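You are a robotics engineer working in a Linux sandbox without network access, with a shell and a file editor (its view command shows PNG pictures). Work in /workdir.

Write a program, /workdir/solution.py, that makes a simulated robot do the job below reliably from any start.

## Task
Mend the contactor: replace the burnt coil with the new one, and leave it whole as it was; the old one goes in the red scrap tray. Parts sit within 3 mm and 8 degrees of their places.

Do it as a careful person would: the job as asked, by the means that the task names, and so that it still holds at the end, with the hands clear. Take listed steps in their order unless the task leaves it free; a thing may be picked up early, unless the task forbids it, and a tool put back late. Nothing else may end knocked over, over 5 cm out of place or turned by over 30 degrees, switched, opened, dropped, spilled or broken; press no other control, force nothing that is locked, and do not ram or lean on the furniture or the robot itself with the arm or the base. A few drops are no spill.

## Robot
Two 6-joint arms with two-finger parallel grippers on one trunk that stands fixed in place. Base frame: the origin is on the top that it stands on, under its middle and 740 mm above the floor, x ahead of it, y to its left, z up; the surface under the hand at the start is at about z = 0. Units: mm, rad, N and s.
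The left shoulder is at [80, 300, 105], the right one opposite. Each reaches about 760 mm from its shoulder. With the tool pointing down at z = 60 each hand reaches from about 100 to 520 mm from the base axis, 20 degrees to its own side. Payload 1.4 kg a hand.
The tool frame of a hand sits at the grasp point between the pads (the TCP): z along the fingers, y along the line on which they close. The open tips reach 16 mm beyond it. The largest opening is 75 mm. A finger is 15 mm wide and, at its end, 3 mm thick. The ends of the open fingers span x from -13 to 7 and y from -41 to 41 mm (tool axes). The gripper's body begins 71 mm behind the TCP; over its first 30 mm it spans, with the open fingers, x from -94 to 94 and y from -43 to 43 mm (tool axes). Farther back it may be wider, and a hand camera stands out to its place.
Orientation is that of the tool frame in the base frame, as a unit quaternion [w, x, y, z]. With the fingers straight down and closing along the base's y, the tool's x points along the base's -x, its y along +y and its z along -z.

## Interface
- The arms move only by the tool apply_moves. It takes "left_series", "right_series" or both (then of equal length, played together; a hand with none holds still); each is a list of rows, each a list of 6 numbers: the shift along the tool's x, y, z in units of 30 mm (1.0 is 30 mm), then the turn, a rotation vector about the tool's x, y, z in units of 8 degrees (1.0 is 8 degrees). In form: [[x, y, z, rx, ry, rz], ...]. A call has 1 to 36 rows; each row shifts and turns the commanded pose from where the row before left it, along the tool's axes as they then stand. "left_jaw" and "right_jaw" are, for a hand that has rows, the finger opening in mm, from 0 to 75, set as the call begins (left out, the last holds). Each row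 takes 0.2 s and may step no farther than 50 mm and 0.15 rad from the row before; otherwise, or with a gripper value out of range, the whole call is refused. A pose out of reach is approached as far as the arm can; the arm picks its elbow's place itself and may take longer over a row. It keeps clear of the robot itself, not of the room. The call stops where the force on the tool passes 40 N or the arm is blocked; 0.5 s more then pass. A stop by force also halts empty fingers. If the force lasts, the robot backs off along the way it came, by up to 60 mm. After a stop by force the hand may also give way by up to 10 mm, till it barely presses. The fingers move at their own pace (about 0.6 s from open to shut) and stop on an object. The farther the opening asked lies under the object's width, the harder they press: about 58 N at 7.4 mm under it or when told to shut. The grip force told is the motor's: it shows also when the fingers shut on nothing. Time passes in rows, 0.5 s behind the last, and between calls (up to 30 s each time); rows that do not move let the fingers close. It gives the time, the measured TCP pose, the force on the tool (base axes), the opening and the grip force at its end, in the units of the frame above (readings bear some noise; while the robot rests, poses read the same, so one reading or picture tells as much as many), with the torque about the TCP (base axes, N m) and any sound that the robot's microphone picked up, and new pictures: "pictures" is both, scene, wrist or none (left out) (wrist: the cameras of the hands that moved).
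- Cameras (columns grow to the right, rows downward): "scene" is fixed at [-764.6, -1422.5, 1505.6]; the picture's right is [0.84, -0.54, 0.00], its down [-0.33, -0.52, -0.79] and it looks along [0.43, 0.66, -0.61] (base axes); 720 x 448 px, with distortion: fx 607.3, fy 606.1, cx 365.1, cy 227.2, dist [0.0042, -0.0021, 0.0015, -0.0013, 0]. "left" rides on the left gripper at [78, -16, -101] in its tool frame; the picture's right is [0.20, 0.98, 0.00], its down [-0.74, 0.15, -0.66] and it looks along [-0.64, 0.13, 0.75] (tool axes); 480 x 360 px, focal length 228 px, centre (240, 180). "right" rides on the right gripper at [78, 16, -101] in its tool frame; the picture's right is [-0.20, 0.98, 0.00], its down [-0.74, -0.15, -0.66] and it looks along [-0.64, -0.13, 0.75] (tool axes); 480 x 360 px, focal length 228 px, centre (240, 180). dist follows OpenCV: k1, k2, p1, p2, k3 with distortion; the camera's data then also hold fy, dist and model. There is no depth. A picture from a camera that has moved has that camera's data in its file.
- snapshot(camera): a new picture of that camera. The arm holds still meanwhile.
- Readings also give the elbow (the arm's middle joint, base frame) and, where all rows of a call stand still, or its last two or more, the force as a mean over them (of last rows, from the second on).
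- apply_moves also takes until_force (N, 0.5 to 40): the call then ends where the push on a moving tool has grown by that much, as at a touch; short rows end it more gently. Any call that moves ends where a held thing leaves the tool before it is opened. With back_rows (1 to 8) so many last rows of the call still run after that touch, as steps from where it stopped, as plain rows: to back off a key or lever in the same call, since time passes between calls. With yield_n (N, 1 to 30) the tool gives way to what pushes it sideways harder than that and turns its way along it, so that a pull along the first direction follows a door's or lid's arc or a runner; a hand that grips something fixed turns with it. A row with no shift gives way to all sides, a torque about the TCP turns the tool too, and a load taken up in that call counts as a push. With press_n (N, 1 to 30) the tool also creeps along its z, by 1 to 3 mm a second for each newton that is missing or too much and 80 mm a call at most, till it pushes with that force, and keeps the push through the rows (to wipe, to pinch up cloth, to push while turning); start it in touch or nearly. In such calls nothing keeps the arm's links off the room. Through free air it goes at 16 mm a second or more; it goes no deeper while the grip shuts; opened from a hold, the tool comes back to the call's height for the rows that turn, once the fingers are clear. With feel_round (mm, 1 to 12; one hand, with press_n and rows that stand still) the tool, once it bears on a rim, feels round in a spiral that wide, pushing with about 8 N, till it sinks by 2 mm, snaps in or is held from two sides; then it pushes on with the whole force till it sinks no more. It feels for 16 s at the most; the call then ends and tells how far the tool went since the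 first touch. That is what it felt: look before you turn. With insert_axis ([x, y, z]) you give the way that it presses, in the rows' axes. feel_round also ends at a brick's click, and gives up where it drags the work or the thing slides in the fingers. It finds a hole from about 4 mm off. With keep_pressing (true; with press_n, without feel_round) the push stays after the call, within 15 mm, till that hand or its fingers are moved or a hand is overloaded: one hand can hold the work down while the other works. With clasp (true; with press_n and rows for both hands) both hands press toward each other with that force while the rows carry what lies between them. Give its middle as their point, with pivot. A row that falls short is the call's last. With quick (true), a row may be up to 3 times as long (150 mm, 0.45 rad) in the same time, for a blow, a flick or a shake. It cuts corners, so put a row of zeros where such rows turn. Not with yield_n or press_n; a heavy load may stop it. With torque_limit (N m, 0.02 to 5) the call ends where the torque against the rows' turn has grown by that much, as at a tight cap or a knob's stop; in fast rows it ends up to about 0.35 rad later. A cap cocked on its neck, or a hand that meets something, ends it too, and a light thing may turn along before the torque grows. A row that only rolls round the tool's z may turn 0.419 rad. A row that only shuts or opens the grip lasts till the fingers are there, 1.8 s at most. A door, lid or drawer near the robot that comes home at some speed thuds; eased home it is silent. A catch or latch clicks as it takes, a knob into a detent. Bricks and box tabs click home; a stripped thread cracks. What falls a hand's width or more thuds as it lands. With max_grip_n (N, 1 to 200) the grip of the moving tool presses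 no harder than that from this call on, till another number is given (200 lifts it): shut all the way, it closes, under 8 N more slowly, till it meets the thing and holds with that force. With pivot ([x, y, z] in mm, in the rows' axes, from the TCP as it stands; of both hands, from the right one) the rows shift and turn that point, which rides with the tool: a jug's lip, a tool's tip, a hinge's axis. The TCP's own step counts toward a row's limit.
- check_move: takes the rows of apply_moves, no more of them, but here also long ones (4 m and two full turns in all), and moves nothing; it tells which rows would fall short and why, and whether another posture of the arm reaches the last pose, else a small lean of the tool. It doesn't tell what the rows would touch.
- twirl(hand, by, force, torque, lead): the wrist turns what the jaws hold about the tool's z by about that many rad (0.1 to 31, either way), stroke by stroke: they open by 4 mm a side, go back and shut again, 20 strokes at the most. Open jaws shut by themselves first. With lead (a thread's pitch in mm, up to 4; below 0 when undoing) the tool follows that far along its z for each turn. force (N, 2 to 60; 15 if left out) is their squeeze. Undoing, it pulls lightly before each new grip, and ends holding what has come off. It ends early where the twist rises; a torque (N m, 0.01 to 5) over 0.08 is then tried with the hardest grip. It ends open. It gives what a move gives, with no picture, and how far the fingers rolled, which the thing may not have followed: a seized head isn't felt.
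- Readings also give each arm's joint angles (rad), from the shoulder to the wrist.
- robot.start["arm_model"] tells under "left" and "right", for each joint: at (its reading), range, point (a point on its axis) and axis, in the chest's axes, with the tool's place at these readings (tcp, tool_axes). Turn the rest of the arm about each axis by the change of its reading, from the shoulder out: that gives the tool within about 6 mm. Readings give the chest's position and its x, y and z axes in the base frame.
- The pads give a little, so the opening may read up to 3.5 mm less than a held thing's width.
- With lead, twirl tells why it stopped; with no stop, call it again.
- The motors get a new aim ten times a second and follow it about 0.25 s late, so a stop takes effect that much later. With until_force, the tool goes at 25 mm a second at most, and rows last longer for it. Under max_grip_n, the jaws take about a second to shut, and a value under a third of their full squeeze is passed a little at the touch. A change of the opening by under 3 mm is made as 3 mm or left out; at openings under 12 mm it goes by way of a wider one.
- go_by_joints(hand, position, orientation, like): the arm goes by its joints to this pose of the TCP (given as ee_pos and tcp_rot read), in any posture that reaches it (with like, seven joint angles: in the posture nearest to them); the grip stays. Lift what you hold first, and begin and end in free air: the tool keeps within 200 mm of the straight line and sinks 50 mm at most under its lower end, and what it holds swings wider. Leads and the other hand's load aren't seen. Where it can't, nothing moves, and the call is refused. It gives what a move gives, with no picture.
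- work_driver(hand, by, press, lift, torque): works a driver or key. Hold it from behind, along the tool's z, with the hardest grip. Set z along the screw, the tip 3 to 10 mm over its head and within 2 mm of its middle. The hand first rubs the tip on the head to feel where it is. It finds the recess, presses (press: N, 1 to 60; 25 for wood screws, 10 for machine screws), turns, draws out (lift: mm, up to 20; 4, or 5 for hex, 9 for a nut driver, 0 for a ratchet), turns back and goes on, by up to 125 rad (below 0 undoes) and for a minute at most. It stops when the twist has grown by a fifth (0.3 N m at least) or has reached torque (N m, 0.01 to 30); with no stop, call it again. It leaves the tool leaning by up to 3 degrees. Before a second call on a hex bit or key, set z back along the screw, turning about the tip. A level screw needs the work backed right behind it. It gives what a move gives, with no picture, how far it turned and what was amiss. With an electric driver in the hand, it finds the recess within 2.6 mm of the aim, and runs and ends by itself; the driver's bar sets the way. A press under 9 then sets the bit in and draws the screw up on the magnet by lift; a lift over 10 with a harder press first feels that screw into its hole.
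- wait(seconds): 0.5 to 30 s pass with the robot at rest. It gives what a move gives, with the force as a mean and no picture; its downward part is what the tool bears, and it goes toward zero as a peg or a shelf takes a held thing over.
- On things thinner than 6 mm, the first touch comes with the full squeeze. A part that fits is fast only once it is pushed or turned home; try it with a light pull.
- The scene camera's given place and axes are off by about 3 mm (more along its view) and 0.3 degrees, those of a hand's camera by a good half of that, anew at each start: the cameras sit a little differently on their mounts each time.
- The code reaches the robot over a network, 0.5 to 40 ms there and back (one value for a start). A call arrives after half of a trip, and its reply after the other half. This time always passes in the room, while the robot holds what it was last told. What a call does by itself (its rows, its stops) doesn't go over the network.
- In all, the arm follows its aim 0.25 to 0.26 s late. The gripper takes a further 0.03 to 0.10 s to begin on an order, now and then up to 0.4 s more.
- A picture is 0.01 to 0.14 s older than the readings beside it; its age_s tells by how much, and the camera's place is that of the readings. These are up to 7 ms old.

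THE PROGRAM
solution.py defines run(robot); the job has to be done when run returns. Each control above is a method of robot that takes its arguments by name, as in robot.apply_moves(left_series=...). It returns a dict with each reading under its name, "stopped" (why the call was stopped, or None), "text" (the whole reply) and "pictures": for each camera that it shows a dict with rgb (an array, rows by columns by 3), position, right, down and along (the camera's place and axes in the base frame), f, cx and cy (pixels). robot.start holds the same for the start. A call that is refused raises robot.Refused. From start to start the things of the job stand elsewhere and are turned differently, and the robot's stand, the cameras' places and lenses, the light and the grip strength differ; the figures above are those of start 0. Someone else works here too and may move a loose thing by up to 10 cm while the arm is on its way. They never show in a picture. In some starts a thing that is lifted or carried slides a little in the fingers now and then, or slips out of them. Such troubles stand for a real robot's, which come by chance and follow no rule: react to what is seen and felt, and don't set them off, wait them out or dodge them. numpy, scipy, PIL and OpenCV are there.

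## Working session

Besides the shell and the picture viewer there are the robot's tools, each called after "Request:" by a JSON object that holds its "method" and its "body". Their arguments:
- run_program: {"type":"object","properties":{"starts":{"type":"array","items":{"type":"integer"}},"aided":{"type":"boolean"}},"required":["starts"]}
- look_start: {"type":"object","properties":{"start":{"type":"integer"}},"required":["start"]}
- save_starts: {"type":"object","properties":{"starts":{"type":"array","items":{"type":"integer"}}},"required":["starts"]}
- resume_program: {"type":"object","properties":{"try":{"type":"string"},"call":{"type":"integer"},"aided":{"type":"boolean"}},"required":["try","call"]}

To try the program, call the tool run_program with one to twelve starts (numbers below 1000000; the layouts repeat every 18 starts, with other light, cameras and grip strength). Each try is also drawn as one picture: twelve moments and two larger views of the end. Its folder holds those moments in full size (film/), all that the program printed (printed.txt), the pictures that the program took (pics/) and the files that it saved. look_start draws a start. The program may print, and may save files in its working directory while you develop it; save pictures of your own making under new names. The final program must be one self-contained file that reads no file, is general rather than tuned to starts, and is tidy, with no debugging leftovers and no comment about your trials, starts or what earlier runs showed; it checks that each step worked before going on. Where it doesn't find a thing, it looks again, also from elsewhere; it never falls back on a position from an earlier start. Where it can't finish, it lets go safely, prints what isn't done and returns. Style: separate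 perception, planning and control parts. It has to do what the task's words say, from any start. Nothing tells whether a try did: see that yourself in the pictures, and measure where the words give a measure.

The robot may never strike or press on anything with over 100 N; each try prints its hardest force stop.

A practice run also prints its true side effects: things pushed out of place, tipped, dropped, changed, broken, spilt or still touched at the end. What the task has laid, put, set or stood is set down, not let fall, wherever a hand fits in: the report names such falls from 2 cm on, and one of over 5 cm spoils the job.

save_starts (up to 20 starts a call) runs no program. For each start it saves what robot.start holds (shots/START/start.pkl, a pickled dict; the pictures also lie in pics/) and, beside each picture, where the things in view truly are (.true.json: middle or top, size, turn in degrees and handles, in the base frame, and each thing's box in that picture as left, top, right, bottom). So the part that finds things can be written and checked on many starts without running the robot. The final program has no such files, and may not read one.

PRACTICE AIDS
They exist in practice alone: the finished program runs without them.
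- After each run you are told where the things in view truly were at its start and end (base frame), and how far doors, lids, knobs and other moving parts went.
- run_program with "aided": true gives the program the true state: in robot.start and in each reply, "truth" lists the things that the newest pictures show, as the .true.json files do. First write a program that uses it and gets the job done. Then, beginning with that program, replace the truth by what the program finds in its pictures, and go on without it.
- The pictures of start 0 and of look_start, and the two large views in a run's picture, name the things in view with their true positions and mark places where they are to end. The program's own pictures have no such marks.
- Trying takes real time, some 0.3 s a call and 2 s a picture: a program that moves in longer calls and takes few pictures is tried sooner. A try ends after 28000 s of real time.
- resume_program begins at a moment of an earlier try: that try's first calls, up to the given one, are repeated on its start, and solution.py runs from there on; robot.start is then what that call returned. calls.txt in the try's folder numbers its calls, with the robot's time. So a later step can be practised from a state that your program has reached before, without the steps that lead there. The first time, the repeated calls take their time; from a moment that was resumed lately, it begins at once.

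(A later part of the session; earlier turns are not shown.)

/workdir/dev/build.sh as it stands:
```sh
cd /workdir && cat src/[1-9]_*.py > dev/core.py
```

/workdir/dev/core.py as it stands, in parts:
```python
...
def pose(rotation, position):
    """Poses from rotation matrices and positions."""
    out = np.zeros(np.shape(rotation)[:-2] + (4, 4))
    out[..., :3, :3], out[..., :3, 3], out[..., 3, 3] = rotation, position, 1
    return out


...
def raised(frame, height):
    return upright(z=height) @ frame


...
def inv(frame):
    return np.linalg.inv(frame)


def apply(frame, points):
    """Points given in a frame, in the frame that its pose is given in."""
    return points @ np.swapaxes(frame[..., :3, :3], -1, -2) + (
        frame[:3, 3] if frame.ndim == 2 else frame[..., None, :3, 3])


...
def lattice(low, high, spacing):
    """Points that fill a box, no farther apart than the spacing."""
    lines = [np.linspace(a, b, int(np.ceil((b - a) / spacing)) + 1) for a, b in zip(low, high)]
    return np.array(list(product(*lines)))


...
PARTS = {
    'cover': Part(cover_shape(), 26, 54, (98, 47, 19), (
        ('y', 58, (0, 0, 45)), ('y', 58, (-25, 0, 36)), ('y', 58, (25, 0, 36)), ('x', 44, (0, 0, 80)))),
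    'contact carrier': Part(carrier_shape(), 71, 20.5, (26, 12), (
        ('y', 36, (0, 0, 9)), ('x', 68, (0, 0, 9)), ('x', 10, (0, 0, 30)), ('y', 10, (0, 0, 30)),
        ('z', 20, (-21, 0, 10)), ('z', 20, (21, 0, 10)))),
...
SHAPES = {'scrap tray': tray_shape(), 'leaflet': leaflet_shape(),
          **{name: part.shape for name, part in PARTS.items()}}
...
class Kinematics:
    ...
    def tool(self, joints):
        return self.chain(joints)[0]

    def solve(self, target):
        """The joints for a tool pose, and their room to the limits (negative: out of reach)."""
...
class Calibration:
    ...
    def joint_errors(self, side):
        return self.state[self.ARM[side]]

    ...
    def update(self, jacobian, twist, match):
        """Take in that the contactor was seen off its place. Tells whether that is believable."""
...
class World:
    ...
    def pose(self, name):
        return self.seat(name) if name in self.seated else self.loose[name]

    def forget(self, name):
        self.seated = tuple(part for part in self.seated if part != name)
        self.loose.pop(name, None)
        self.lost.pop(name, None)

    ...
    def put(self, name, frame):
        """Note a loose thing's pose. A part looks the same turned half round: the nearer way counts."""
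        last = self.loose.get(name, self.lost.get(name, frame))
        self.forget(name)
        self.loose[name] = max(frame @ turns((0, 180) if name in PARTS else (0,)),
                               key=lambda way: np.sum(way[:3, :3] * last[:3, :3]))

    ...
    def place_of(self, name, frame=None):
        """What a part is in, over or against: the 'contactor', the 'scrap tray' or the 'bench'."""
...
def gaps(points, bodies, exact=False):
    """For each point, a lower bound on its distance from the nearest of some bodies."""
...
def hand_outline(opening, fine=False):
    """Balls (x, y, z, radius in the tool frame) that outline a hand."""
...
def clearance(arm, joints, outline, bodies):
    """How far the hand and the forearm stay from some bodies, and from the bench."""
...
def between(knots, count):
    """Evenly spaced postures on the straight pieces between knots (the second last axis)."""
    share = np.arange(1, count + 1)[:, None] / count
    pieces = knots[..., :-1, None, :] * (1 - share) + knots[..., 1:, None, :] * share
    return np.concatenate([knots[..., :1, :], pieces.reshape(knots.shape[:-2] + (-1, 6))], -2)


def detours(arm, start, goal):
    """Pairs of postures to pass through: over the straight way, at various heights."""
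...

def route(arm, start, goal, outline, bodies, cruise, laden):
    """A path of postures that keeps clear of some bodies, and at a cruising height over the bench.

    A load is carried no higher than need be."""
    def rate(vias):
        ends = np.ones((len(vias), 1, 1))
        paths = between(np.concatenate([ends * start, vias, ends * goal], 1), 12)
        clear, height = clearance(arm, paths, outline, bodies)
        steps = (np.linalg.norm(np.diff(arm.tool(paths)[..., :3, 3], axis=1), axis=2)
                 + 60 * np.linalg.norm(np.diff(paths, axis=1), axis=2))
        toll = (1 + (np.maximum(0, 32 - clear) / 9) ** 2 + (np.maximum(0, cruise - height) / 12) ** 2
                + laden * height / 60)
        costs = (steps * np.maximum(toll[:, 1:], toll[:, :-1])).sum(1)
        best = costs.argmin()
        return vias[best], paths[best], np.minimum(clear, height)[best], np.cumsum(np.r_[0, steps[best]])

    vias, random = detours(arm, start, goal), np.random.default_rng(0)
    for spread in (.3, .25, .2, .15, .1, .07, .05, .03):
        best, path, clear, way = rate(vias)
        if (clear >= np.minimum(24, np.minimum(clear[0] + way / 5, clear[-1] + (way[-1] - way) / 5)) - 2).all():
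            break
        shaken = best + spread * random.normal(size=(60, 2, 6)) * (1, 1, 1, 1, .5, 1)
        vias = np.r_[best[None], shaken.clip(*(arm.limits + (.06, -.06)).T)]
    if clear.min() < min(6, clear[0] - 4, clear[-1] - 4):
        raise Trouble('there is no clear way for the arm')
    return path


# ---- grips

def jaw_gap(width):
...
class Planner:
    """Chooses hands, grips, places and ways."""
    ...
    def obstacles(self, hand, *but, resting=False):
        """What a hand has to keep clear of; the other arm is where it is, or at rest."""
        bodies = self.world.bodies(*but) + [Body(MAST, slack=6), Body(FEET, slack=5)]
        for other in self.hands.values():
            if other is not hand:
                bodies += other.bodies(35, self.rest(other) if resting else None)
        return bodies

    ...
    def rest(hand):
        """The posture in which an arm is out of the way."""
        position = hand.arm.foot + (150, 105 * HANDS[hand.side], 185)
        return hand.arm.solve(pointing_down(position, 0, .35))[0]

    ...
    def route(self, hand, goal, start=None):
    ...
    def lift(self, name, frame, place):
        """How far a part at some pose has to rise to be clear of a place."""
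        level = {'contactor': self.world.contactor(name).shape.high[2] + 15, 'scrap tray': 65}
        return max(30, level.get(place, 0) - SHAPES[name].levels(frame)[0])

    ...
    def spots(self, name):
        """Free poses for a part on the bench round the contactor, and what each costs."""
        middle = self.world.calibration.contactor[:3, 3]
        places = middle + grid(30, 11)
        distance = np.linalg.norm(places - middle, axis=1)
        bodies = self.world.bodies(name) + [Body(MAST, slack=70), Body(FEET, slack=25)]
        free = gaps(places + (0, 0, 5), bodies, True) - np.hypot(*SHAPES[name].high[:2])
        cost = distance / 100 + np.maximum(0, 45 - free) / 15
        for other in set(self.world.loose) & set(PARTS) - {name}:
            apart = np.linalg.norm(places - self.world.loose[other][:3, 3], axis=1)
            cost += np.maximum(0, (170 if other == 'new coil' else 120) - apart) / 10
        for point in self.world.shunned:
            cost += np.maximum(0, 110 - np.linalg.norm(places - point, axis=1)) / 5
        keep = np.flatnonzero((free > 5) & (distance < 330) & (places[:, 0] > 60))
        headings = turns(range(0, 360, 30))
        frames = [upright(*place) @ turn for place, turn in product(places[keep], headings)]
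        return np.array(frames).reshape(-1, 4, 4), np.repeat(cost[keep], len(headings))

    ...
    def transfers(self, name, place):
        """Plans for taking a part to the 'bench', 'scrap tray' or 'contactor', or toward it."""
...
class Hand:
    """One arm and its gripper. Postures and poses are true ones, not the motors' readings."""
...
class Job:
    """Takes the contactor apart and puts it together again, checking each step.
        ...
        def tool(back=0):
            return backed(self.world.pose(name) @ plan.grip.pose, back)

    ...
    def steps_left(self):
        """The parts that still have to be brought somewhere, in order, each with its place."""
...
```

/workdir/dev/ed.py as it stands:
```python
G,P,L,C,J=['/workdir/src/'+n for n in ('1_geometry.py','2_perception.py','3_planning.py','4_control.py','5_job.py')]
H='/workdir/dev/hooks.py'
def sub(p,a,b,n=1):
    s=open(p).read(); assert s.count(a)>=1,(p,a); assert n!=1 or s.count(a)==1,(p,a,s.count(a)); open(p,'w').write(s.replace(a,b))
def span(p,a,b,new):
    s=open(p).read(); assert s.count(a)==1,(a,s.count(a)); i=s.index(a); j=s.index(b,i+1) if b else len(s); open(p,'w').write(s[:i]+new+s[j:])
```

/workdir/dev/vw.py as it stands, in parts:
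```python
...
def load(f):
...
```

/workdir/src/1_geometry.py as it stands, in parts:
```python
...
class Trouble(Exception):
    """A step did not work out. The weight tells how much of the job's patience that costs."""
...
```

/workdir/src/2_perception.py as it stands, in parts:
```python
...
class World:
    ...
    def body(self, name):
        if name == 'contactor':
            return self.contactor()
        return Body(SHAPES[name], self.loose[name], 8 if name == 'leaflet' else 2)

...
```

View /tmp/v.png

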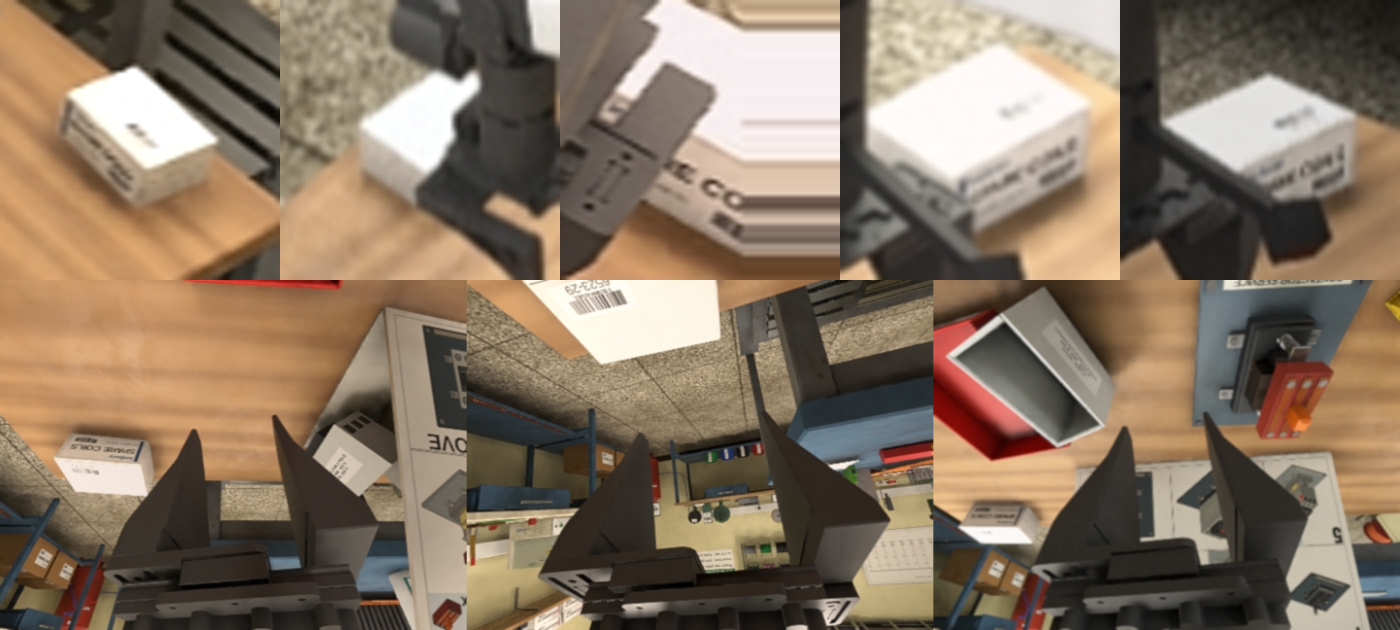

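```bash
cd /workdir/dev; export OMP_NUM_THREADS=1 OPENBLAS_NUM_THREADS=1; cat heights.py; python heights.py '02[3-6]*' | tail -30; ./lg 026_start30 8 33 200 | grep -v "view\|snapshot\|> go\|nudge" | head -50
```

```text
import pickle,glob,sys,numpy as np,collections
import core as c
from core import *
res=collections.defaultdict(list)
for d in sorted(glob.glob('/workdir/runs/'+sys.argv[1])):
    w,hs=pickle.load(open(d+'/st/10.pkl','rb'))
    for m in pickle.load(open(d+'/moves.pkl','rb')):
        if not m['load'] or len(m['cmds'])<9: continue
        P=hs[m['side']]['arm'].tool(np.r_[m['c0'][None],m['cmds']])[:,:3,3]
        if np.linalg.norm(P[-1,:2]-P[0,:2])<40: continue
        res[m['load']].append((P[:,2].max()-max(P[0,2],P[-1,2]),P[:,2].mean()-PARTS[m['load']].grip,len(m['cmds'])*.2,d[14:],m['n']))
for k,v in res.items():
    a=np.array([x[:3] for x in v]); print(k,len(v),'over ends',np.percentile(a[:,0],(50,90,100)).round(),'mean foot',np.percentile(a[:,1],(10,50,90)).round(),'secs',np.percentile(a[:,2],(10,50,90)).round(1),[x[3:] for x in sorted(v)[-2:]])
cover 125 over ends [ 19.  42. 263.] mean foot [ 83. 110. 143.] secs [1.8 4.4 5.8] [('024_start12', 278), ('025_start15', 318)]
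contact carrier 90 over ends [18. 25. 49.] mean foot [82. 88. 97.] secs [3.  3.4 4.8] [('025_start20', 208), ('025_start2', 206)]
armature 114 over ends [ 19.  50. 141.] mean foot [ 73.  81. 104.] secs [3.2 3.9 6.4] [('026_start36', 87), ('025_start0', 195)]
burnt coil 53 over ends [14. 23. 27.] mean foot [67. 86. 90.] secs [4.  4.4 4.8] [('024_start11', 169), ('024_start11', 145)]
new coil 52 over ends [20. 26. 73.] mean foot [71. 78. 85.] secs [2.8 3.4 5.6] [('025_start32', 262), ('023_start14', 159)]
[ 8] move right 12r d=[-47.08 147.8 22.16] -> [195.9 -99.1 177.2] F[-0.1 -1.9 -1. ] w74.9 g0.1 
[ 9] sits cover True q 0.75 n 345 rel [ 0.05 0.06 -0.21] [ 0.06 -0.02 -0.08] ERR [ 0. 0. -0.2] yaw -0.1
[ 9] > feasible right
[ 11] move right 5r d=[ 0.7 -4.64 21.35] -> [ 199.8 -100.1 156.3] F[0.1 1.4 1.7] w74.9 g0.1 
[ 11] > feel_down
[ 12] move right 7r d=[ 1.71 -0.23 16.23] -> [201. -99.5 140.3] F[0.4 1.8 2. ] w74.9 g0.0 
[ 13] move right 7r d=[ 2.21 0.01 16.26] -> [200.6 -99.2 124.1] F[-0.1 1.1 0.8] w74.9 g0.1 
[ 14] move right 7r d=[ 2.96 -0.21 17.28] -> [200.5 -99.7 108.5] F[0.5 1.2 0.8] w74.9 g0.1 
[ 15] move right 7r d=[ 2.99 -0.67 17.19] -> [ 201.1 -101. 92. ] F[0.1 1.4 1.3] w74.9 g0.2 
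[ 16] move right 6r d=[ 3.8 1.04 12.11] -> [ 199.1 -100.7 80.4] F[-0.7 -0.3 1. ] w74.9 g0.0 
[ 17] > grasp cover 58
[ 18] move right 4r d=[-0. -0. 0.] {'right_jaw': 48.0} -> [ 199.2 -100.6 80.1] F[ 0.7 -1.4 1.7] w57.6 g55.8 
[ 18] > unsnap right
[ 19] move right 4r d=[-0.87 -0.74 -3.91] -> [ 199.6 -101. 80.3] F[1.1 0.4 0.7] w57.6 g56.1 
[ 20] move right 4r d=[-1.1 0.15 -3.89] -> [ 199.1 -100.9 80.4] F[-0.1 -1.5 -4.3] w57.6 g55.7 
[ 21] move right 4r d=[-0.47 -0.78 -3.97] -> [ 199. -101.6 80.6] F[-1.6 -2.2 -7.5] w57.6 g56.4 
[ 22] move right 4r d=[ 0.28 -1.1 -4.07] -> [ 199.3 -102.5 80.7] F[ -2.4 -0.7 -10.4] w57.6 g56.1 
[ 23] move right 4r d=[ 0.65 -0.34 -4.13] -> [ 198.6 -102.1 80.8] F[ -2.2 -2.9 -13.6] w57.6 g55.9 
[ 24] move right 4r d=[ 0.59 -1.44 -4.11] -> [ 198.2 -101.9 81. ] F[ 0.5 -2.5 -15.7] w57.6 g56.2 
[ 25] move right 4r d=[-0.75 -1.29 -3.92] -> [ 196.8 -104.7 97. ] F[ 0.1 0.8 -3.3] w57.6 g56.0 HEARD pop 
[ 25] > rise 98.5 25
[ 26] move right 7r d=[ -6.09 7.59 -17.33] -> [ 199.1 -101.6 115.6] F[ 0. -0.6 -2.6] w57.6 g56.2 
[ 27] move right 6r d=[ -4.07 -0.12 -20.04] -> [ 200. -100.2 137.6] F[-0.7 -0.9 -2.7] w57.6 g55.5 
[ 28] move right 6r d=[ -1.57 0.78 -16. ] -> [ 198.5 -101.3 155.6] F[-0.6 -1.2 -2.7] w57.6 g56.0 
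[ 29] move right 6r d=[ -5.21 -1.22 -20.83] -> [ 200.7 -101. 174.1] F[-0.6 0. -2.5] w57.6 g56.0 
[ 30] held cover True q 0.60 n 505 change [0.2 0.02 0.03] [-0.19 0.04 -0.08] rel [ 0.49 0.05 118.71] [-0.3 0.46 -0.06] ERR [ 0.8 -0.7 -1.2] yaw -0.1
[ 30] > rise 6.348792490546344
[ 30] > put_down bench right
[ 30] > carry right
[ 31] move right 26r d=[-257.55 -173.81 -58.34] -> [ 330.1 -361.2 292.3] F[-1.3 0.5 -3.5] w57.6 g55.7 
[ 31] INJECT drop cover [ 354.22 -369.36 242.23] yaw -53.0 tilt 21.3
[ 32] move right 4r d=[ 0. 0. -0.] {'right_jaw': 69.6} -> [ 333.4 -363.3 293.7] F[-0.9 0. -0.9] w69.8 g0.0 HEARD thud 
[ 33] move right 4r d=[ 0. 0. -0.] {'right_jaw': 47.6} -> [ 333.9 -363.2 294.2] F[-0.9 0.9 -1.6] w47.5 g0.0 
[ 33] TROUBLE Trouble('the cover slipped out of the fingers')
[ 33] > recover
[ 33] > back_off left
```

```bash
cd /workdir/dev; export OMP_NUM_THREADS=1 OPENBLAS_NUM_THREADS=1; cat > routeck.py <<'EOF'
import pickle,sys,numpy as np
import core as c
from core import *
np.set_printoptions(precision=0,suppress=True,linewidth=220)
def state(run,n):
    world,hands=pickle.load(open(f'/workdir/runs/{run}/st/{n}.pkl','rb')); H={}
    for k,d in hands.items():
        h=c.Hand.__new__(c.Hand); vars(h).update(d); H[k]=h
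    return world,H
if __name__=='__main__':
  for a in sys.argv[1:]:
    run,n=a.split(':'); n=int(n); w,H=state(run,n-1); P=Planner(w,H)
    M=pickle.load(open(f'/workdir/runs/{run}/moves.pkl','rb')); m=[m for m in M if m['n']==n][0]; h=H[m['side']]
    if len(m['cmds'])>35: w,H=state(run,n-2); P=Planner(w,H); h=H[m['side']]
    goal=m['r1']+w.calibration.joint_errors(h.side); start=h.joints
    outline=hand_outline(round(h.opening)); load=apply(h.load_pose,lattice(SHAPES[h.load].low,SHAPES[h.load].high,35)); outline=np.r_[outline,np.pad(load,((0,0),(0,1)))]
    print(a,h.load,np.degrees(start),np.degrees(goal),h.arm.tool(start)[:3,3],h.arm.tool(goal)[:3,3],'lost',list(w.lost))
    line=between(np.array([start,goal]),16)
    for nm,b in zip([*w.loose,'contactor','mast','feet','arm','grip'],P.obstacles(h)):
        cl=clearance(h.arm,line,outline,[b])[0]
        if cl.min()<35: print('   ',nm,cl)
    path=P.route(h,goal); print('  z',h.arm.tool(path)[::2,2,3]); print('  clear',clearance(h.arm,path,outline,P.obstacles(h))[0][::2])
EOF
python routeck.py 024_start12:278 025_start15:318 025_start0:195 026_start36:87 023_start14:159; grep "plan cost" ../runs/026_start30/log.txt | head -4; grep "locate leaflet" ../runs/026_start30/log.txt
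```

```text
024_start12:278 cover [-13.  14.  99.  58.  93.  17.] [ 37. -16. 104.  83.  96.  36.] [ 380. -371.   77.] [ 206. -176.  180.] lost []
    leaflet [ 32.  13.  -3.  -4. -21. -24. -32. -40. -31. -16.   0.  16.  33.  48.  63.  77.  92.]
    scrap tray [ 21.  18.  13.   9.  17.  24.  31.  38.  44.  50.  58.  69.  79.  88.  95. 101. 105.]
    contactor [124. 126. 113.  96.  80.  64.  57.  63.  70.  59.  49.  41.  34.  28.  24.  21.  19.]
  z [ 77.  93. 109. 126. 143. 160. 177. 207. 234. 257. 275. 289. 300. 279. 258. 238. 218. 199. 180.]
  clear [21. 29. 37. 42. 51. 62. 64. 59. 52. 59. 58. 72. 89. 76. 69. 68. 50. 33. 19.]
025_start15:318 cover [59. 12. 94. 72. 90. -1.] [-27.  25.  77.  76.  92.  33.] [211. -50. 113.] [ 388. -443.  111.] lost []
    leaflet [ 79.  55.  31.  10. -10. -27. -39. -42. -53. -65. -69. -69. -57. -41. -31.  -2.  29.]
    scrap tray [258. 253. 246. 239. 230. 220. 205. 181. 157. 130. 115.  94.  73.  62.  49.  34.  31.]
    contactor [ 19.  19.  19.  19.  10.  19.  19.  19.  22.  31.  38.  43.  47.  63.  70.  84. 108.]
  z [113. 134. 154. 176. 197. 219. 241. 251. 261. 271. 280. 289. 298. 272. 244. 214. 182. 147. 111.]
  clear [ 19.  37.  48.  39.  28.  25.  39.  38.  28.  30.  38.  58. 104.  87.  71.  55.  41.  24.  29.]
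025_start0:195 armature [  39.   -7.  136.   48.  113. -104.] [-10.  41.  72.  71.  68.  79.] [312. 226.  52.] [489. 271.  55.] lost []
    leaflet [77. 75. 79. 80. 75. 63. 46. 39. 36. 28. 21. 38. 34. 20. 21. 24. 36.]
    cover [ -5. -18. -26. -31. -31. -31. -25. -16.  -4.   3.   2.   2.   4.   5.  20.  30.  51.]
  z [ 52.  62.  72.  83.  93. 104. 115. 125. 134. 145. 158. 176. 199. 179. 157. 133. 109.  83.  55.]
  clear [-5. 20. 30. 41. 32. 24. 23. 37. 52. 31. 27. 33. 57. 40. 28. 35. 41. 31. 36.]
026_start36:87 armature [ 45.  14.  91.  63. 100.  44.] [  1.  33.  76.  63.  78. -58.] [309.  50. 107.] [486. 291.  57.] lost []
    leaflet [ 90.  77.  65.  53.  41.  29.  17.   6.  -6. -13. -16.  -6.   1.   1.  11.  17.  36.]
    cover [161. 150. 137. 124. 107.  87.  67.  59.  56.  52.  36.  18.  16.  28.  28.  22.  30.]
    contactor [ 16.  13.  11.   8.   8.  18.  32.  45.  43.  43.  46.  61.  78.  82.  94. 106. 110.]
  z [107. 119. 132. 144. 156. 168. 180. 166. 151. 137. 121. 106.  91.  85.  79.  73.  68.  62.  57.]
  clear [16. 27. 38. 49. 53. 50. 55. 45. 36. 24. 25. 32. 40. 38. 37. 37. 35. 33. 30.]
023_start14:159 new coil [ 88. -15. 133.  47.  75. -43.] [24. 23. 94. 44. 88. -6.] [ 54. -72.  55.] [ 428. -132.   49.] lost []
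    contact carrier [ 84.  76.  57.  42.  37.  34.  34.  34.  34.  36.  41.  63.  83.  92. 104. 123. 139.]
    scrap tray [226. 222. 217. 212. 206. 200. 192. 184. 174. 164. 152. 140. 124. 102.  77.  59.  32.]
    contactor [ 62.  54.  46.  35.  30.  31.  32.  21.   3. -17. -22. -23. -15.   5.  22.  20.  47.]
    mast [ 14.  16.  22.  34.  43.  60.  77. 100. 127. 155. 181. 186. 192. 197. 200. 198. 212.]
  z [ 55.  63.  72.  81.  90.  99. 109. 115. 120. 125. 128. 130. 132. 118. 103.  90.  76.  63.  49.]
  clear [14. 21. 30. 34. 43. 54. 58. 33. 32. 35. 38. 40. 70. 61. 54. 49. 45. 41. 32.]
[  5 t  12.2]            plan cost 8.7 right w58 grip-tilt 10 bench target [ 381.37 -369.03    0.  ] yaw -30.0 tilt 0.0
[  5 t  12.2]            plan cost 9.2 right w58 grip-tilt 35 bench target [ 381.37 -369.03    0.  ] yaw 0.0 tilt 0.0
[ 42 t 100.2]            plan cost 37.8 right w58 grip-tilt 126 bench target [263.63 158.2   50.05] yaw 90.0 tilt 90.0
[ 42 t 100.2]            plan cost 38.4 right w58 grip-tilt 114 bench target [233.63 128.2   50.05] yaw 90.0 tilt 90.0
[  0 t   0.0]    locate leaflet standing r329 merit 6.6 score 2.33 q 0.77 n 348 [412.27 -58.95  -0.28] yaw -6.0 tilt 2.0 up [-0.03  0.02  1.  ] ERR [-3.5  4.5  0.2] yaw 2.0 5.1s
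[  5 t  12.2]    locate leaflet standing r329 merit 6.6 score 2.79 q 0.76 n 263 [421.39 -61.71   0.79] yaw -7.2 tilt 0.6 up [-0.    0.01  1.  ] ERR [ 1.1 -0.5  1.3] yaw 0.1 3.8s
```

```bash
cd /workdir/dev; cat startcheck.py; ls ../runs | tail -50 | tr '\n' ' '
```

```text
import sys,pickle,json,glob,types,time; sys.path.insert(0,'/workdir/dev')
import numpy as np, core as c
np.set_printoptions(precision=1,suppress=True,linewidth=200)
NAMES={'cover':'contactor cover','armature':'steel armature','scrap tray':'red scrap tray','leaflet':'contactor leaflet'}
def job(s):
    st=pickle.load(open(f'/workdir/shots/{s}/start.pkl','rb'))
    truth={}
    for f in glob.glob(f'/workdir/shots/{s}/**/*.true.json',recursive=True):
        d=json.load(open(f))
        for t in (d if isinstance(d,list) else d.get('things',[])):
            if 'centre' in t or 'middle' in t: truth[t['name']]=t
    return c.Job(types.SimpleNamespace(start=st,Refused=Exception)),st,truth
if __name__=='__main__':
    _loc=c.Search.locate; last=[]
    def loc(*a,**k):
        r=_loc(*a,**k); last[:]=[r]; return r
    c.Search.locate=loc
    for s in map(int,sys.argv[1:]):
        t0=time.time()
        j,st,truth=job(s); e,w=j.eyes,j.world; P=st['pictures']; out=[f'{s:2d}']
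        def rep(name,shape):
            g=last[0]; t=truth.get(NAMES.get(name,name)); ctr=np.array(t['centre'] if t and 'centre' in t else t['middle'] if t else [9e3]*3)
            d=np.linalg.norm((c.apply(g.match.pose,shape.centre)-ctr)[:2])
            out.append(f'{name[-7:]} {g.merit:3.1f} s{g.score:3.1f} q{g.match.quality:.2f} e{d:.0f}'+(' BAD' if d>25 else ''))
        e.find_leaflet([e.view(n,p) for n,p in P.items()]); rep('leaflet',c.SHAPES['leaflet'])
        views=[e.view(n,p) for n,p in P.items()]
        ok=e.find_contactor(views); rep('cover',w.contactor().shape)
        if ok:
            views=[e.view(n,p) for n,p in P.items()]
            for name in ('scrap tray','new coil'):
                e.find_standing(name,views,w.calibration.contactor[:3,3],420,least=1.5); rep(name,c.SHAPES[name])
        print(' | '.join(out),f'{time.time()-t0:.0f}s',flush=True)
022_start14 022_start7 023_start0 023_start10 023_start13 023_start14 023_start15 023_start17 023_start3 023_start4 023_start5 023_start6 023_start7 023_start8 024_start1 024_start11 024_start12 024_start13 024_start14 024_start16 024_start2 024_start3 024_start4 024_start7 024_start8 024_start9 025_start0 025_start10 025_start15 025_start17 025_start2 025_start20 025_start25 025_start29 025_start32 025_start5 025_start53 025_start6 026_start19 026_start21 026_start22 026_start23 026_start26 026_start27 026_start30 026_start31 026_start34 026_start36 026_start43 026_start50 
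```

```bash
cd /workdir/dev; export OMP_NUM_THREADS=1 OPENBLAS_NUM_THREADS=1; cat > dry.py <<'EOF'
"""plan a whole job without the robot, from the state after the survey"""
import pickle,sys,glob,time,numpy as np
import core as c
from core import *
from routeck import state
tot=[]
for L in map(int,sys.argv[1:]):
    run=[d for d in sorted(glob.glob('/workdir/runs/02[3-9]*')) if int(d.split('start')[1])%18==L][-1].split('/')[-1]
    w,H=state(run,6); P=Planner(w,H); j=Job.__new__(Job); j.world=w; out=[]; t0=time.time()
    def setj(h,q): h.reading=q-w.calibration.joint_errors(h.side)
    for k in range(14):
        if not j.steps_left(): break
        for h in H.values(): setj(h,P.rest(h)); h.load=None
        name,place=j.steps_left()[0]; plans=P.transfers(name,place); p=plans[0]; h=p.hand
        fr,src=w.pose(name),w.place_of(name); lift=P.lift(name,fr,src)
        setj(h,h.arm.solve(raised(fr@p.grip.pose,lift))[0]); h.load,h.load_pose,h.opening=name,inv(p.grip.pose),p.grip.width; w.forget(name)
        up=PARTS[name].gates[0]+3 if p.place=='contactor' else P.lift(name,p.target,p.place)
        path=P.route(h,h.arm.solve(raised(p.target@p.grip.pose,up))[0]); Z=h.arm.tool(path)[:,:3,3]
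        over=Z[:,2].max()-Z[[0,-1],2].max(); ln=np.linalg.norm(np.diff(Z,axis=0),axis=1).sum(); tot.append((over,ln))
        out.append(f'{name[-7:-3]}{h.side[0].upper()} c{p.cost:.0f} +{over:.0f} l{ln:.0f}'+(f' ({p.target[0,3]:.0f},{p.target[1,3]:.0f})' if p.place=='bench' else ''))
        if p.place=='contactor': w.seated+=(name,)
        else: w.put(name,p.target)
    print(L,' | '.join(out),f'{time.time()-t0:.0f}s',flush=True)
print(np.mean(tot,0),np.max(tot,0),len(tot))
EOF
python dry.py 0 1 2 3 4 5 6 7 8 > /tmp/a.txt & python dry.py 9 10 11 12 13 14 15 16 17 > /tmp/b.txt; wait; cat /tmp/a.txt /tmp/b.txt
```

```text
0 coL c5 +20 l299 (339,290) | carrL c6 +20 l242 (189,-100) | rmatL c6 +145 l520 (489,290) | nt cR c3 +20 l290 | ew cR c10 +20 l272 | rmatL c3 +71 l482 | carrL c3 +20 l241 | coL c3 +20 l300 8s
1 coL c8 +20 l266 (156,111) | carrL c6 +20 l242 (186,-99) | rmatR c7 +20 l189 (306,-99) | nt cR c5 +20 l295 | ew cL c3 +20 l232 | rmatR c3 +20 l188 | carrL c3 +20 l241 | coL c4 +20 l268 7s
2 coL c4 +20 l234 (351,279) | carrL c4 +22 l410 (321,399) | rmatL c5 +20 l252 (201,-51) | nt cR c5 +20 l304 | ew cL c6 +20 l226 | rmatL c2 +20 l251 | carrL c1 +22 l408 | coL c2 +20 l236 10s
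3 coL c6 +20 l333 (363,321) | carrL c6 +20 l242 (183,-99) | rmatR c6 +20 l189 (303,-99) | nt cR c3 +20 l290 | ew cL c3 +20 l187 | rmatR c3 +20 l188 | carrL c3 +20 l241 | coL c3 +20 l334 7s
4 coL c12 +21 l368 (373,195) | carrR c4 +20 l215 (313,-255) | rmatR c10 +13 l203 (193,-255) | nt cR c2 +20 l302 | ew cR c3 +20 l217 | rmatR c6 +27 l209 | carrR c1 +20 l210 | coL c7 +41 l381 10s
5 coR c7 +61 l577 (515,-390) | carrR c4 +20 l203 (335,-300) | rmatR c6 +5 l325 (275,150) | nt cR c1 +20 l310 | ew cR c2 +20 l184 | rmatR c2 +20 l331 | carrR c1 +20 l202 | coR c3 +23 l440 8s
6 coL c6 +20 l363 (368,349) | carrL c5 +20 l204 (158,49) | rmatL c6 +20 l224 (158,-71) | nt cR c3 +20 l288 | ew cL c4 +20 l212 | rmatL c2 +20 l223 | carrL c2 +20 l203 | coL c3 +20 l364 7s
7 coR c8 +20 l232 (228,126) | carrR c6 +20 l212 (258,-204) | rmatL c5 +50 l383 (348,216) | nt cR c5 +20 l307 | ew cL c25 +34 l154 (108,126) | ew cR c5 +40 l248 | rmatL c2 +50 l382 | carrR c2 +20 l212 | coR c5 +28 l246 11s
8 coR c5 +20 l372 (313,-409) | carrR c4 +20 l200 (343,-229) | rmatR c7 +14 l197 (403,-139) | nt cR c2 +20 l294 | ew cR c5 +20 l179 | rmatR c1 +22 l203 | carrR c1 +20 l200 | coR c1 +20 l373 8s
[ 25. 275.] [145. 577.] 73
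9 coL c8 +25 l354 (335,350) | carrL c5 +20 l207 (155,80) | rmatL c6 +20 l232 (185,-100) | nt cR c3 +20 l289 | ew cL c1 +20 l195 | rmatL c2 +20 l231 | carrL c2 +20 l206 | coL c3 +20 l361 9s
10 coL c6 +25 l354 (333,354) | carrL c5 +20 l207 (153,84) | rmatL c5 +20 l232 (183,-96) | nt cR c3 +20 l286 | ew cL c3 +20 l183 | rmatL c2 +20 l231 | carrL c2 +20 l206 | coL c3 +20 l360 8sTraceback (most recent call last):
  File "/workdir/dev/dry.py", line 14, in <module>
    name,place=j.steps_left()[0]; plans=P.transfers(name,place); p=plans[0]; h=p.hand
                                        ~~~~~~~~~~~^^^^^^^^^^^^
  File "/workdir/dev/core.py", line 1750, in transfers
    world, frame = self.world, self.world.pose(name)
                               ~~~~~~~~~~~~~~~^^^^^^
  File "/workdir/dev/core.py", line 1120, in pose
    return self.seat(name) if name in self.seated else self.loose[name]
                                                       ~~~~~~~~~~^^^^^^
KeyError: 'new coil'
```

```bash
cd /workdir/dev; export OMP_NUM_THREADS=1 OPENBLAS_NUM_THREADS=1; cat > t.py <<'EOF'
from ed import *
sub('/workdir/dev/dry.py',"w,H=state(run,6);","w,H=next(s for s in (state(run,n) for n in range(6,40)) if not s[0].lost);")
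sub(L,'''        for point in self.world.shunned:
''','''        for thing in {'leaflet'} & set(self.world.loose):
            passing = gaps(np.linspace(middle, places, 9)[3:] + (0, 0, 60), [self.world.body(thing)])
            cost += np.maximum(0, 70 - passing.min(0)) / 15
        for point in self.world.shunned:
''')
span(L,'def route(','# ---- grips','''def route(arm, start, goal, outline, bodies, cruise, laden):
    """A path of postures that keeps clear of some bodies, and at a cruising height over the bench.

    A load is carried no higher than need be."""
    def cheapest(vias):
        ends = np.ones((len(vias), 1, 1))
        paths = between(np.concatenate([ends * start, vias, ends * goal], 1), 12)
        clear, height = clearance(arm, paths, outline, bodies)
        steps = (np.linalg.norm(np.diff(arm.tool(paths)[..., :3, 3], axis=1), axis=2)
                 + 60 * np.linalg.norm(np.diff(paths, axis=1), axis=2))
        toll = (1 + (np.maximum(0, 32 - clear) / 9) ** 2 + (np.maximum(0, cruise - height) / 12) ** 2
                + laden * (height / 70) ** 2)
        best = (steps * np.maximum(toll[:, 1:], toll[:, :-1])).sum(1).argmin()
        return vias[best], paths[best], clear[best], height[best], np.cumsum(np.r_[0, steps[best]])

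    vias, random = detours(arm, start, goal), np.random.default_rng(0)
    for spread in (.3, .25, .2, .15, .1, .07, .05, .03):
        best, path, clear, height, way = cheapest(vias)
        clear = np.minimum(clear, height)
        wanted = np.minimum(clear[0] + way / 5, clear[-1] + (way[-1] - way) / 5).clip(max=24)
        if (clear >= wanted - 2).all() and not (laden and height.max() > height[[0, -1]].max() + 35):
            break
        shaken = best + spread * random.normal(size=(60, 2, 6)) * (1, 1, 1, 1, .5, 1)
        vias = np.r_[best[None], shaken.clip(*(arm.limits + (.06, -.06)).T)]
    if clear.min() < min(6, clear[0] - 4, clear[-1] - 4):
        raise Trouble('there is no clear way for the arm')
    return path


''')
EOF
python t.py; sh build.sh; python dry.py 0 1 2 3 4 5 6 7 8 > /tmp/a.txt & python dry.py 9 10 11 12 13 14 15 16 17 > /tmp/b.txt; wait; cat /tmp/a.txt /tmp/b.txt
```

```text
0 coL c5 +20 l299 (339,290) | carrL c6 +20 l242 (189,-100) | rmatL c6 +20 l189 (249,200) | nt cR c3 +20 l290 | ew cR c10 +20 l272 | rmatL c2 +20 l198 | carrL c3 +20 l241 | coL c3 +20 l300 7s
1 coL c8 +20 l266 (156,111) | carrL c6 +20 l242 (186,-99) | rmatR c7 +20 l189 (306,-99) | nt cR c5 +20 l295 | ew cL c3 +20 l232 | rmatR c3 +20 l188 | carrL c3 +20 l241 | coL c4 +20 l268 6s
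2 coL c4 +20 l234 (351,279) | carrL c4 +22 l410 (321,399) | rmatL c5 +20 l252 (201,-51) | nt cR c5 +20 l304 | ew cL c6 +20 l226 | rmatL c2 +20 l251 | carrL c1 +22 l408 | coL c2 +20 l236 11s
3 coL c6 +20 l333 (363,321) | carrL c6 +20 l242 (183,-99) | rmatR c6 +20 l189 (303,-99) | nt cR c3 +20 l290 | ew cL c3 +20 l187 | rmatR c3 +20 l188 | carrL c3 +20 l241 | coL c3 +20 l334 8s
4 coL c12 +21 l368 (373,195) | carrR c4 +20 l215 (313,-255) | rmatR c10 +13 l203 (193,-255) | nt cR c2 +20 l302 | ew cR c3 +20 l217 | rmatR c6 +27 l209 | carrR c1 +20 l210 | coL c7 +41 l381 11s
5 coR c8 +20 l370 (215,150) | carrR c4 +20 l203 (335,-300) | rmatR c6 +6 l365 (215,-450) | nt cR c1 +20 l310 | ew cR c3 +20 l184 | rmatR c1 +20 l369 | carrR c1 +20 l202 | coR c4 +20 l371 9s
6 coL c6 +20 l363 (368,349) | carrL c5 +20 l204 (158,49) | rmatL c6 +20 l224 (158,-71) | nt cR c3 +20 l288 | ew cL c4 +20 l212 | rmatL c2 +20 l223 | carrL c2 +20 l203 | coL c3 +20 l364 8s
7 coR c8 +20 l232 (228,126) | carrR c6 +20 l212 (258,-204) | rmatL c6 +50 l403 (318,246) | nt cR c5 +20 l307 | ew cL c25 +34 l154 (108,126) | ew cR c5 +40 l248 | rmatL c2 +50 l403 | carrR c2 +20 l212 | coR c5 +28 l246 12s
8 coR c5 +20 l372 (313,-409) | carrR c4 +20 l200 (343,-229) | rmatR c7 +14 l197 (403,-139) | nt cR c2 +20 l294 | ew cR c5 +20 l179 | rmatR c1 +22 l203 | carrR c1 +20 l200 | coR c1 +20 l373 9s
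[ 22. 264.] [ 50. 410.] 73
9 coL c8 +25 l354 (335,350) | carrL c5 +20 l207 (155,80) | rmatL c6 +20 l232 (185,-100) | nt cR c3 +20 l289 | ew cL c1 +20 l195 | rmatL c2 +20 l231 | carrL c2 +20 l206 | coL c3 +20 l361 7s
10 coL c6 +25 l354 (333,354) | carrL c5 +20 l207 (153,84) | rmatL c5 +20 l232 (183,-96) | nt cR c3 +20 l286 | ew cL c3 +20 l183 | rmatL c2 +20 l231 | carrL c2 +20 l206 | coL c3 +20 l360 9s
11 coR c14 +24 l448 (76,-504) | carrR c11 +20 l205 (166,-54) | rmatR c11 +20 l228 (256,-354) | nt cR c6 +20 l310 | ew cR c8 +21 l281 | rmatR c7 +20 l227 | carrR c7 +20 l205 | coR c9 +17 l410 9s
12 coR c11 +20 l352 (231,201) | carrR c8 +20 l203 (231,-219) | rmatR c9 +63 l412 (381,-369) | nt cR c4 +20 l310 | ew cR c2 +20 l202 | rmatR c1 +61 l643 | carrR c4 +20 l202 | coR c6 +20 l335 8s
13 coL c8 +20 l253 (183,-97) | carrL c5 +20 l207 (153,83) | rmatL c7 +20 l350 (273,353) | nt cR c3 +20 l287 | ew cL c1 +20 l206 | rmatL c2 +20 l350 | carrL c2 +20 l206 | coL c4 +20 l259 8s
14 coR c5 +20 l333 (315,-342) | carrR c3 +20 l190 (195,48) | rmatR c4 +20 l199 (345,-222) | nt cR c2 +20 l296 | ew cR c6 +23 l278 | rmatR c1 +20 l199 | carrR c1 +20 l203 | coR c2 +20 l334 10s
15 coR c13 +20 l348 (233,101) | carrR c10 +20 l244 (263,-349) | rmatR c11 +17 l402 (83,-499) | nt cR c5 +20 l307 | ew cR c4 +20 l207 | rmatR c5 +20 l449 | carrR c6 +20 l243 | coR c8 +20 l347 7s
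16 coR c10 +33 l393 (377,-369) | carrR c6 +20 l212 (257,-249) | rmatL c7 +9 l332 (257,201) | nt cR c5 +20 l314 | ew cR c2 +20 l203 | rmatL c4 +20 l354 | carrR c3 +20 l211 | coR c4 +22 l413 10s
17 coR c5 +20 l377 (273,-369) | carrR c4 +20 l201 (333,-159) | rmatR c7 +20 l198 (243,-219) | nt cR c1 +20 l293 | ew cR c1 +20 l205 | rmatR c2 +20 l198 | carrR c1 +20 l200 | coR c2 +20 l378 7s
[ 21. 282.] [ 63. 643.] 72Traceback (most recent call last):
  File "/workdir/dev/t.py", line 9, in <module>
    span(L,'def route(','# ---- grips','''def route(arm, start, goal, outline, bodies, cruise, laden):
    ~~~~^^^^^^^^^^^^^^^^^^^^^^^^^^^^^^^^^^^^^^^^^^^^^^^^^^^^^^^^^^^^^^^^^^^^^^^^^^^^^^^^^^^^^^^^^^^^^^
        """A path of postures that keeps clear of some bodies, and at a cruising height over the bench.
        ^^^^^^^^^^^^^^^^^^^^^^^^^^^^^^^^^^^^^^^^^^^^^^^^^^^^^^^^^^^^^^^^^^^^^^^^^^^^^^^^^^^^^^^^^^^^^^^
    ...<26 lines>...
    
    
    ''')
    ^^^^
  File "/workdir/dev/ed.py", line 6, in span
    s=open(p).read(); assert s.count(a)==1,(a,s.count(a)); i=s.index(a); j=s.index(b,i+1) if b else len(s); open(p,'w').write(s[:i]+new+s[j:])
                             ^^^^^^^^^^^^^
AssertionError: ('def route(', 2)
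```

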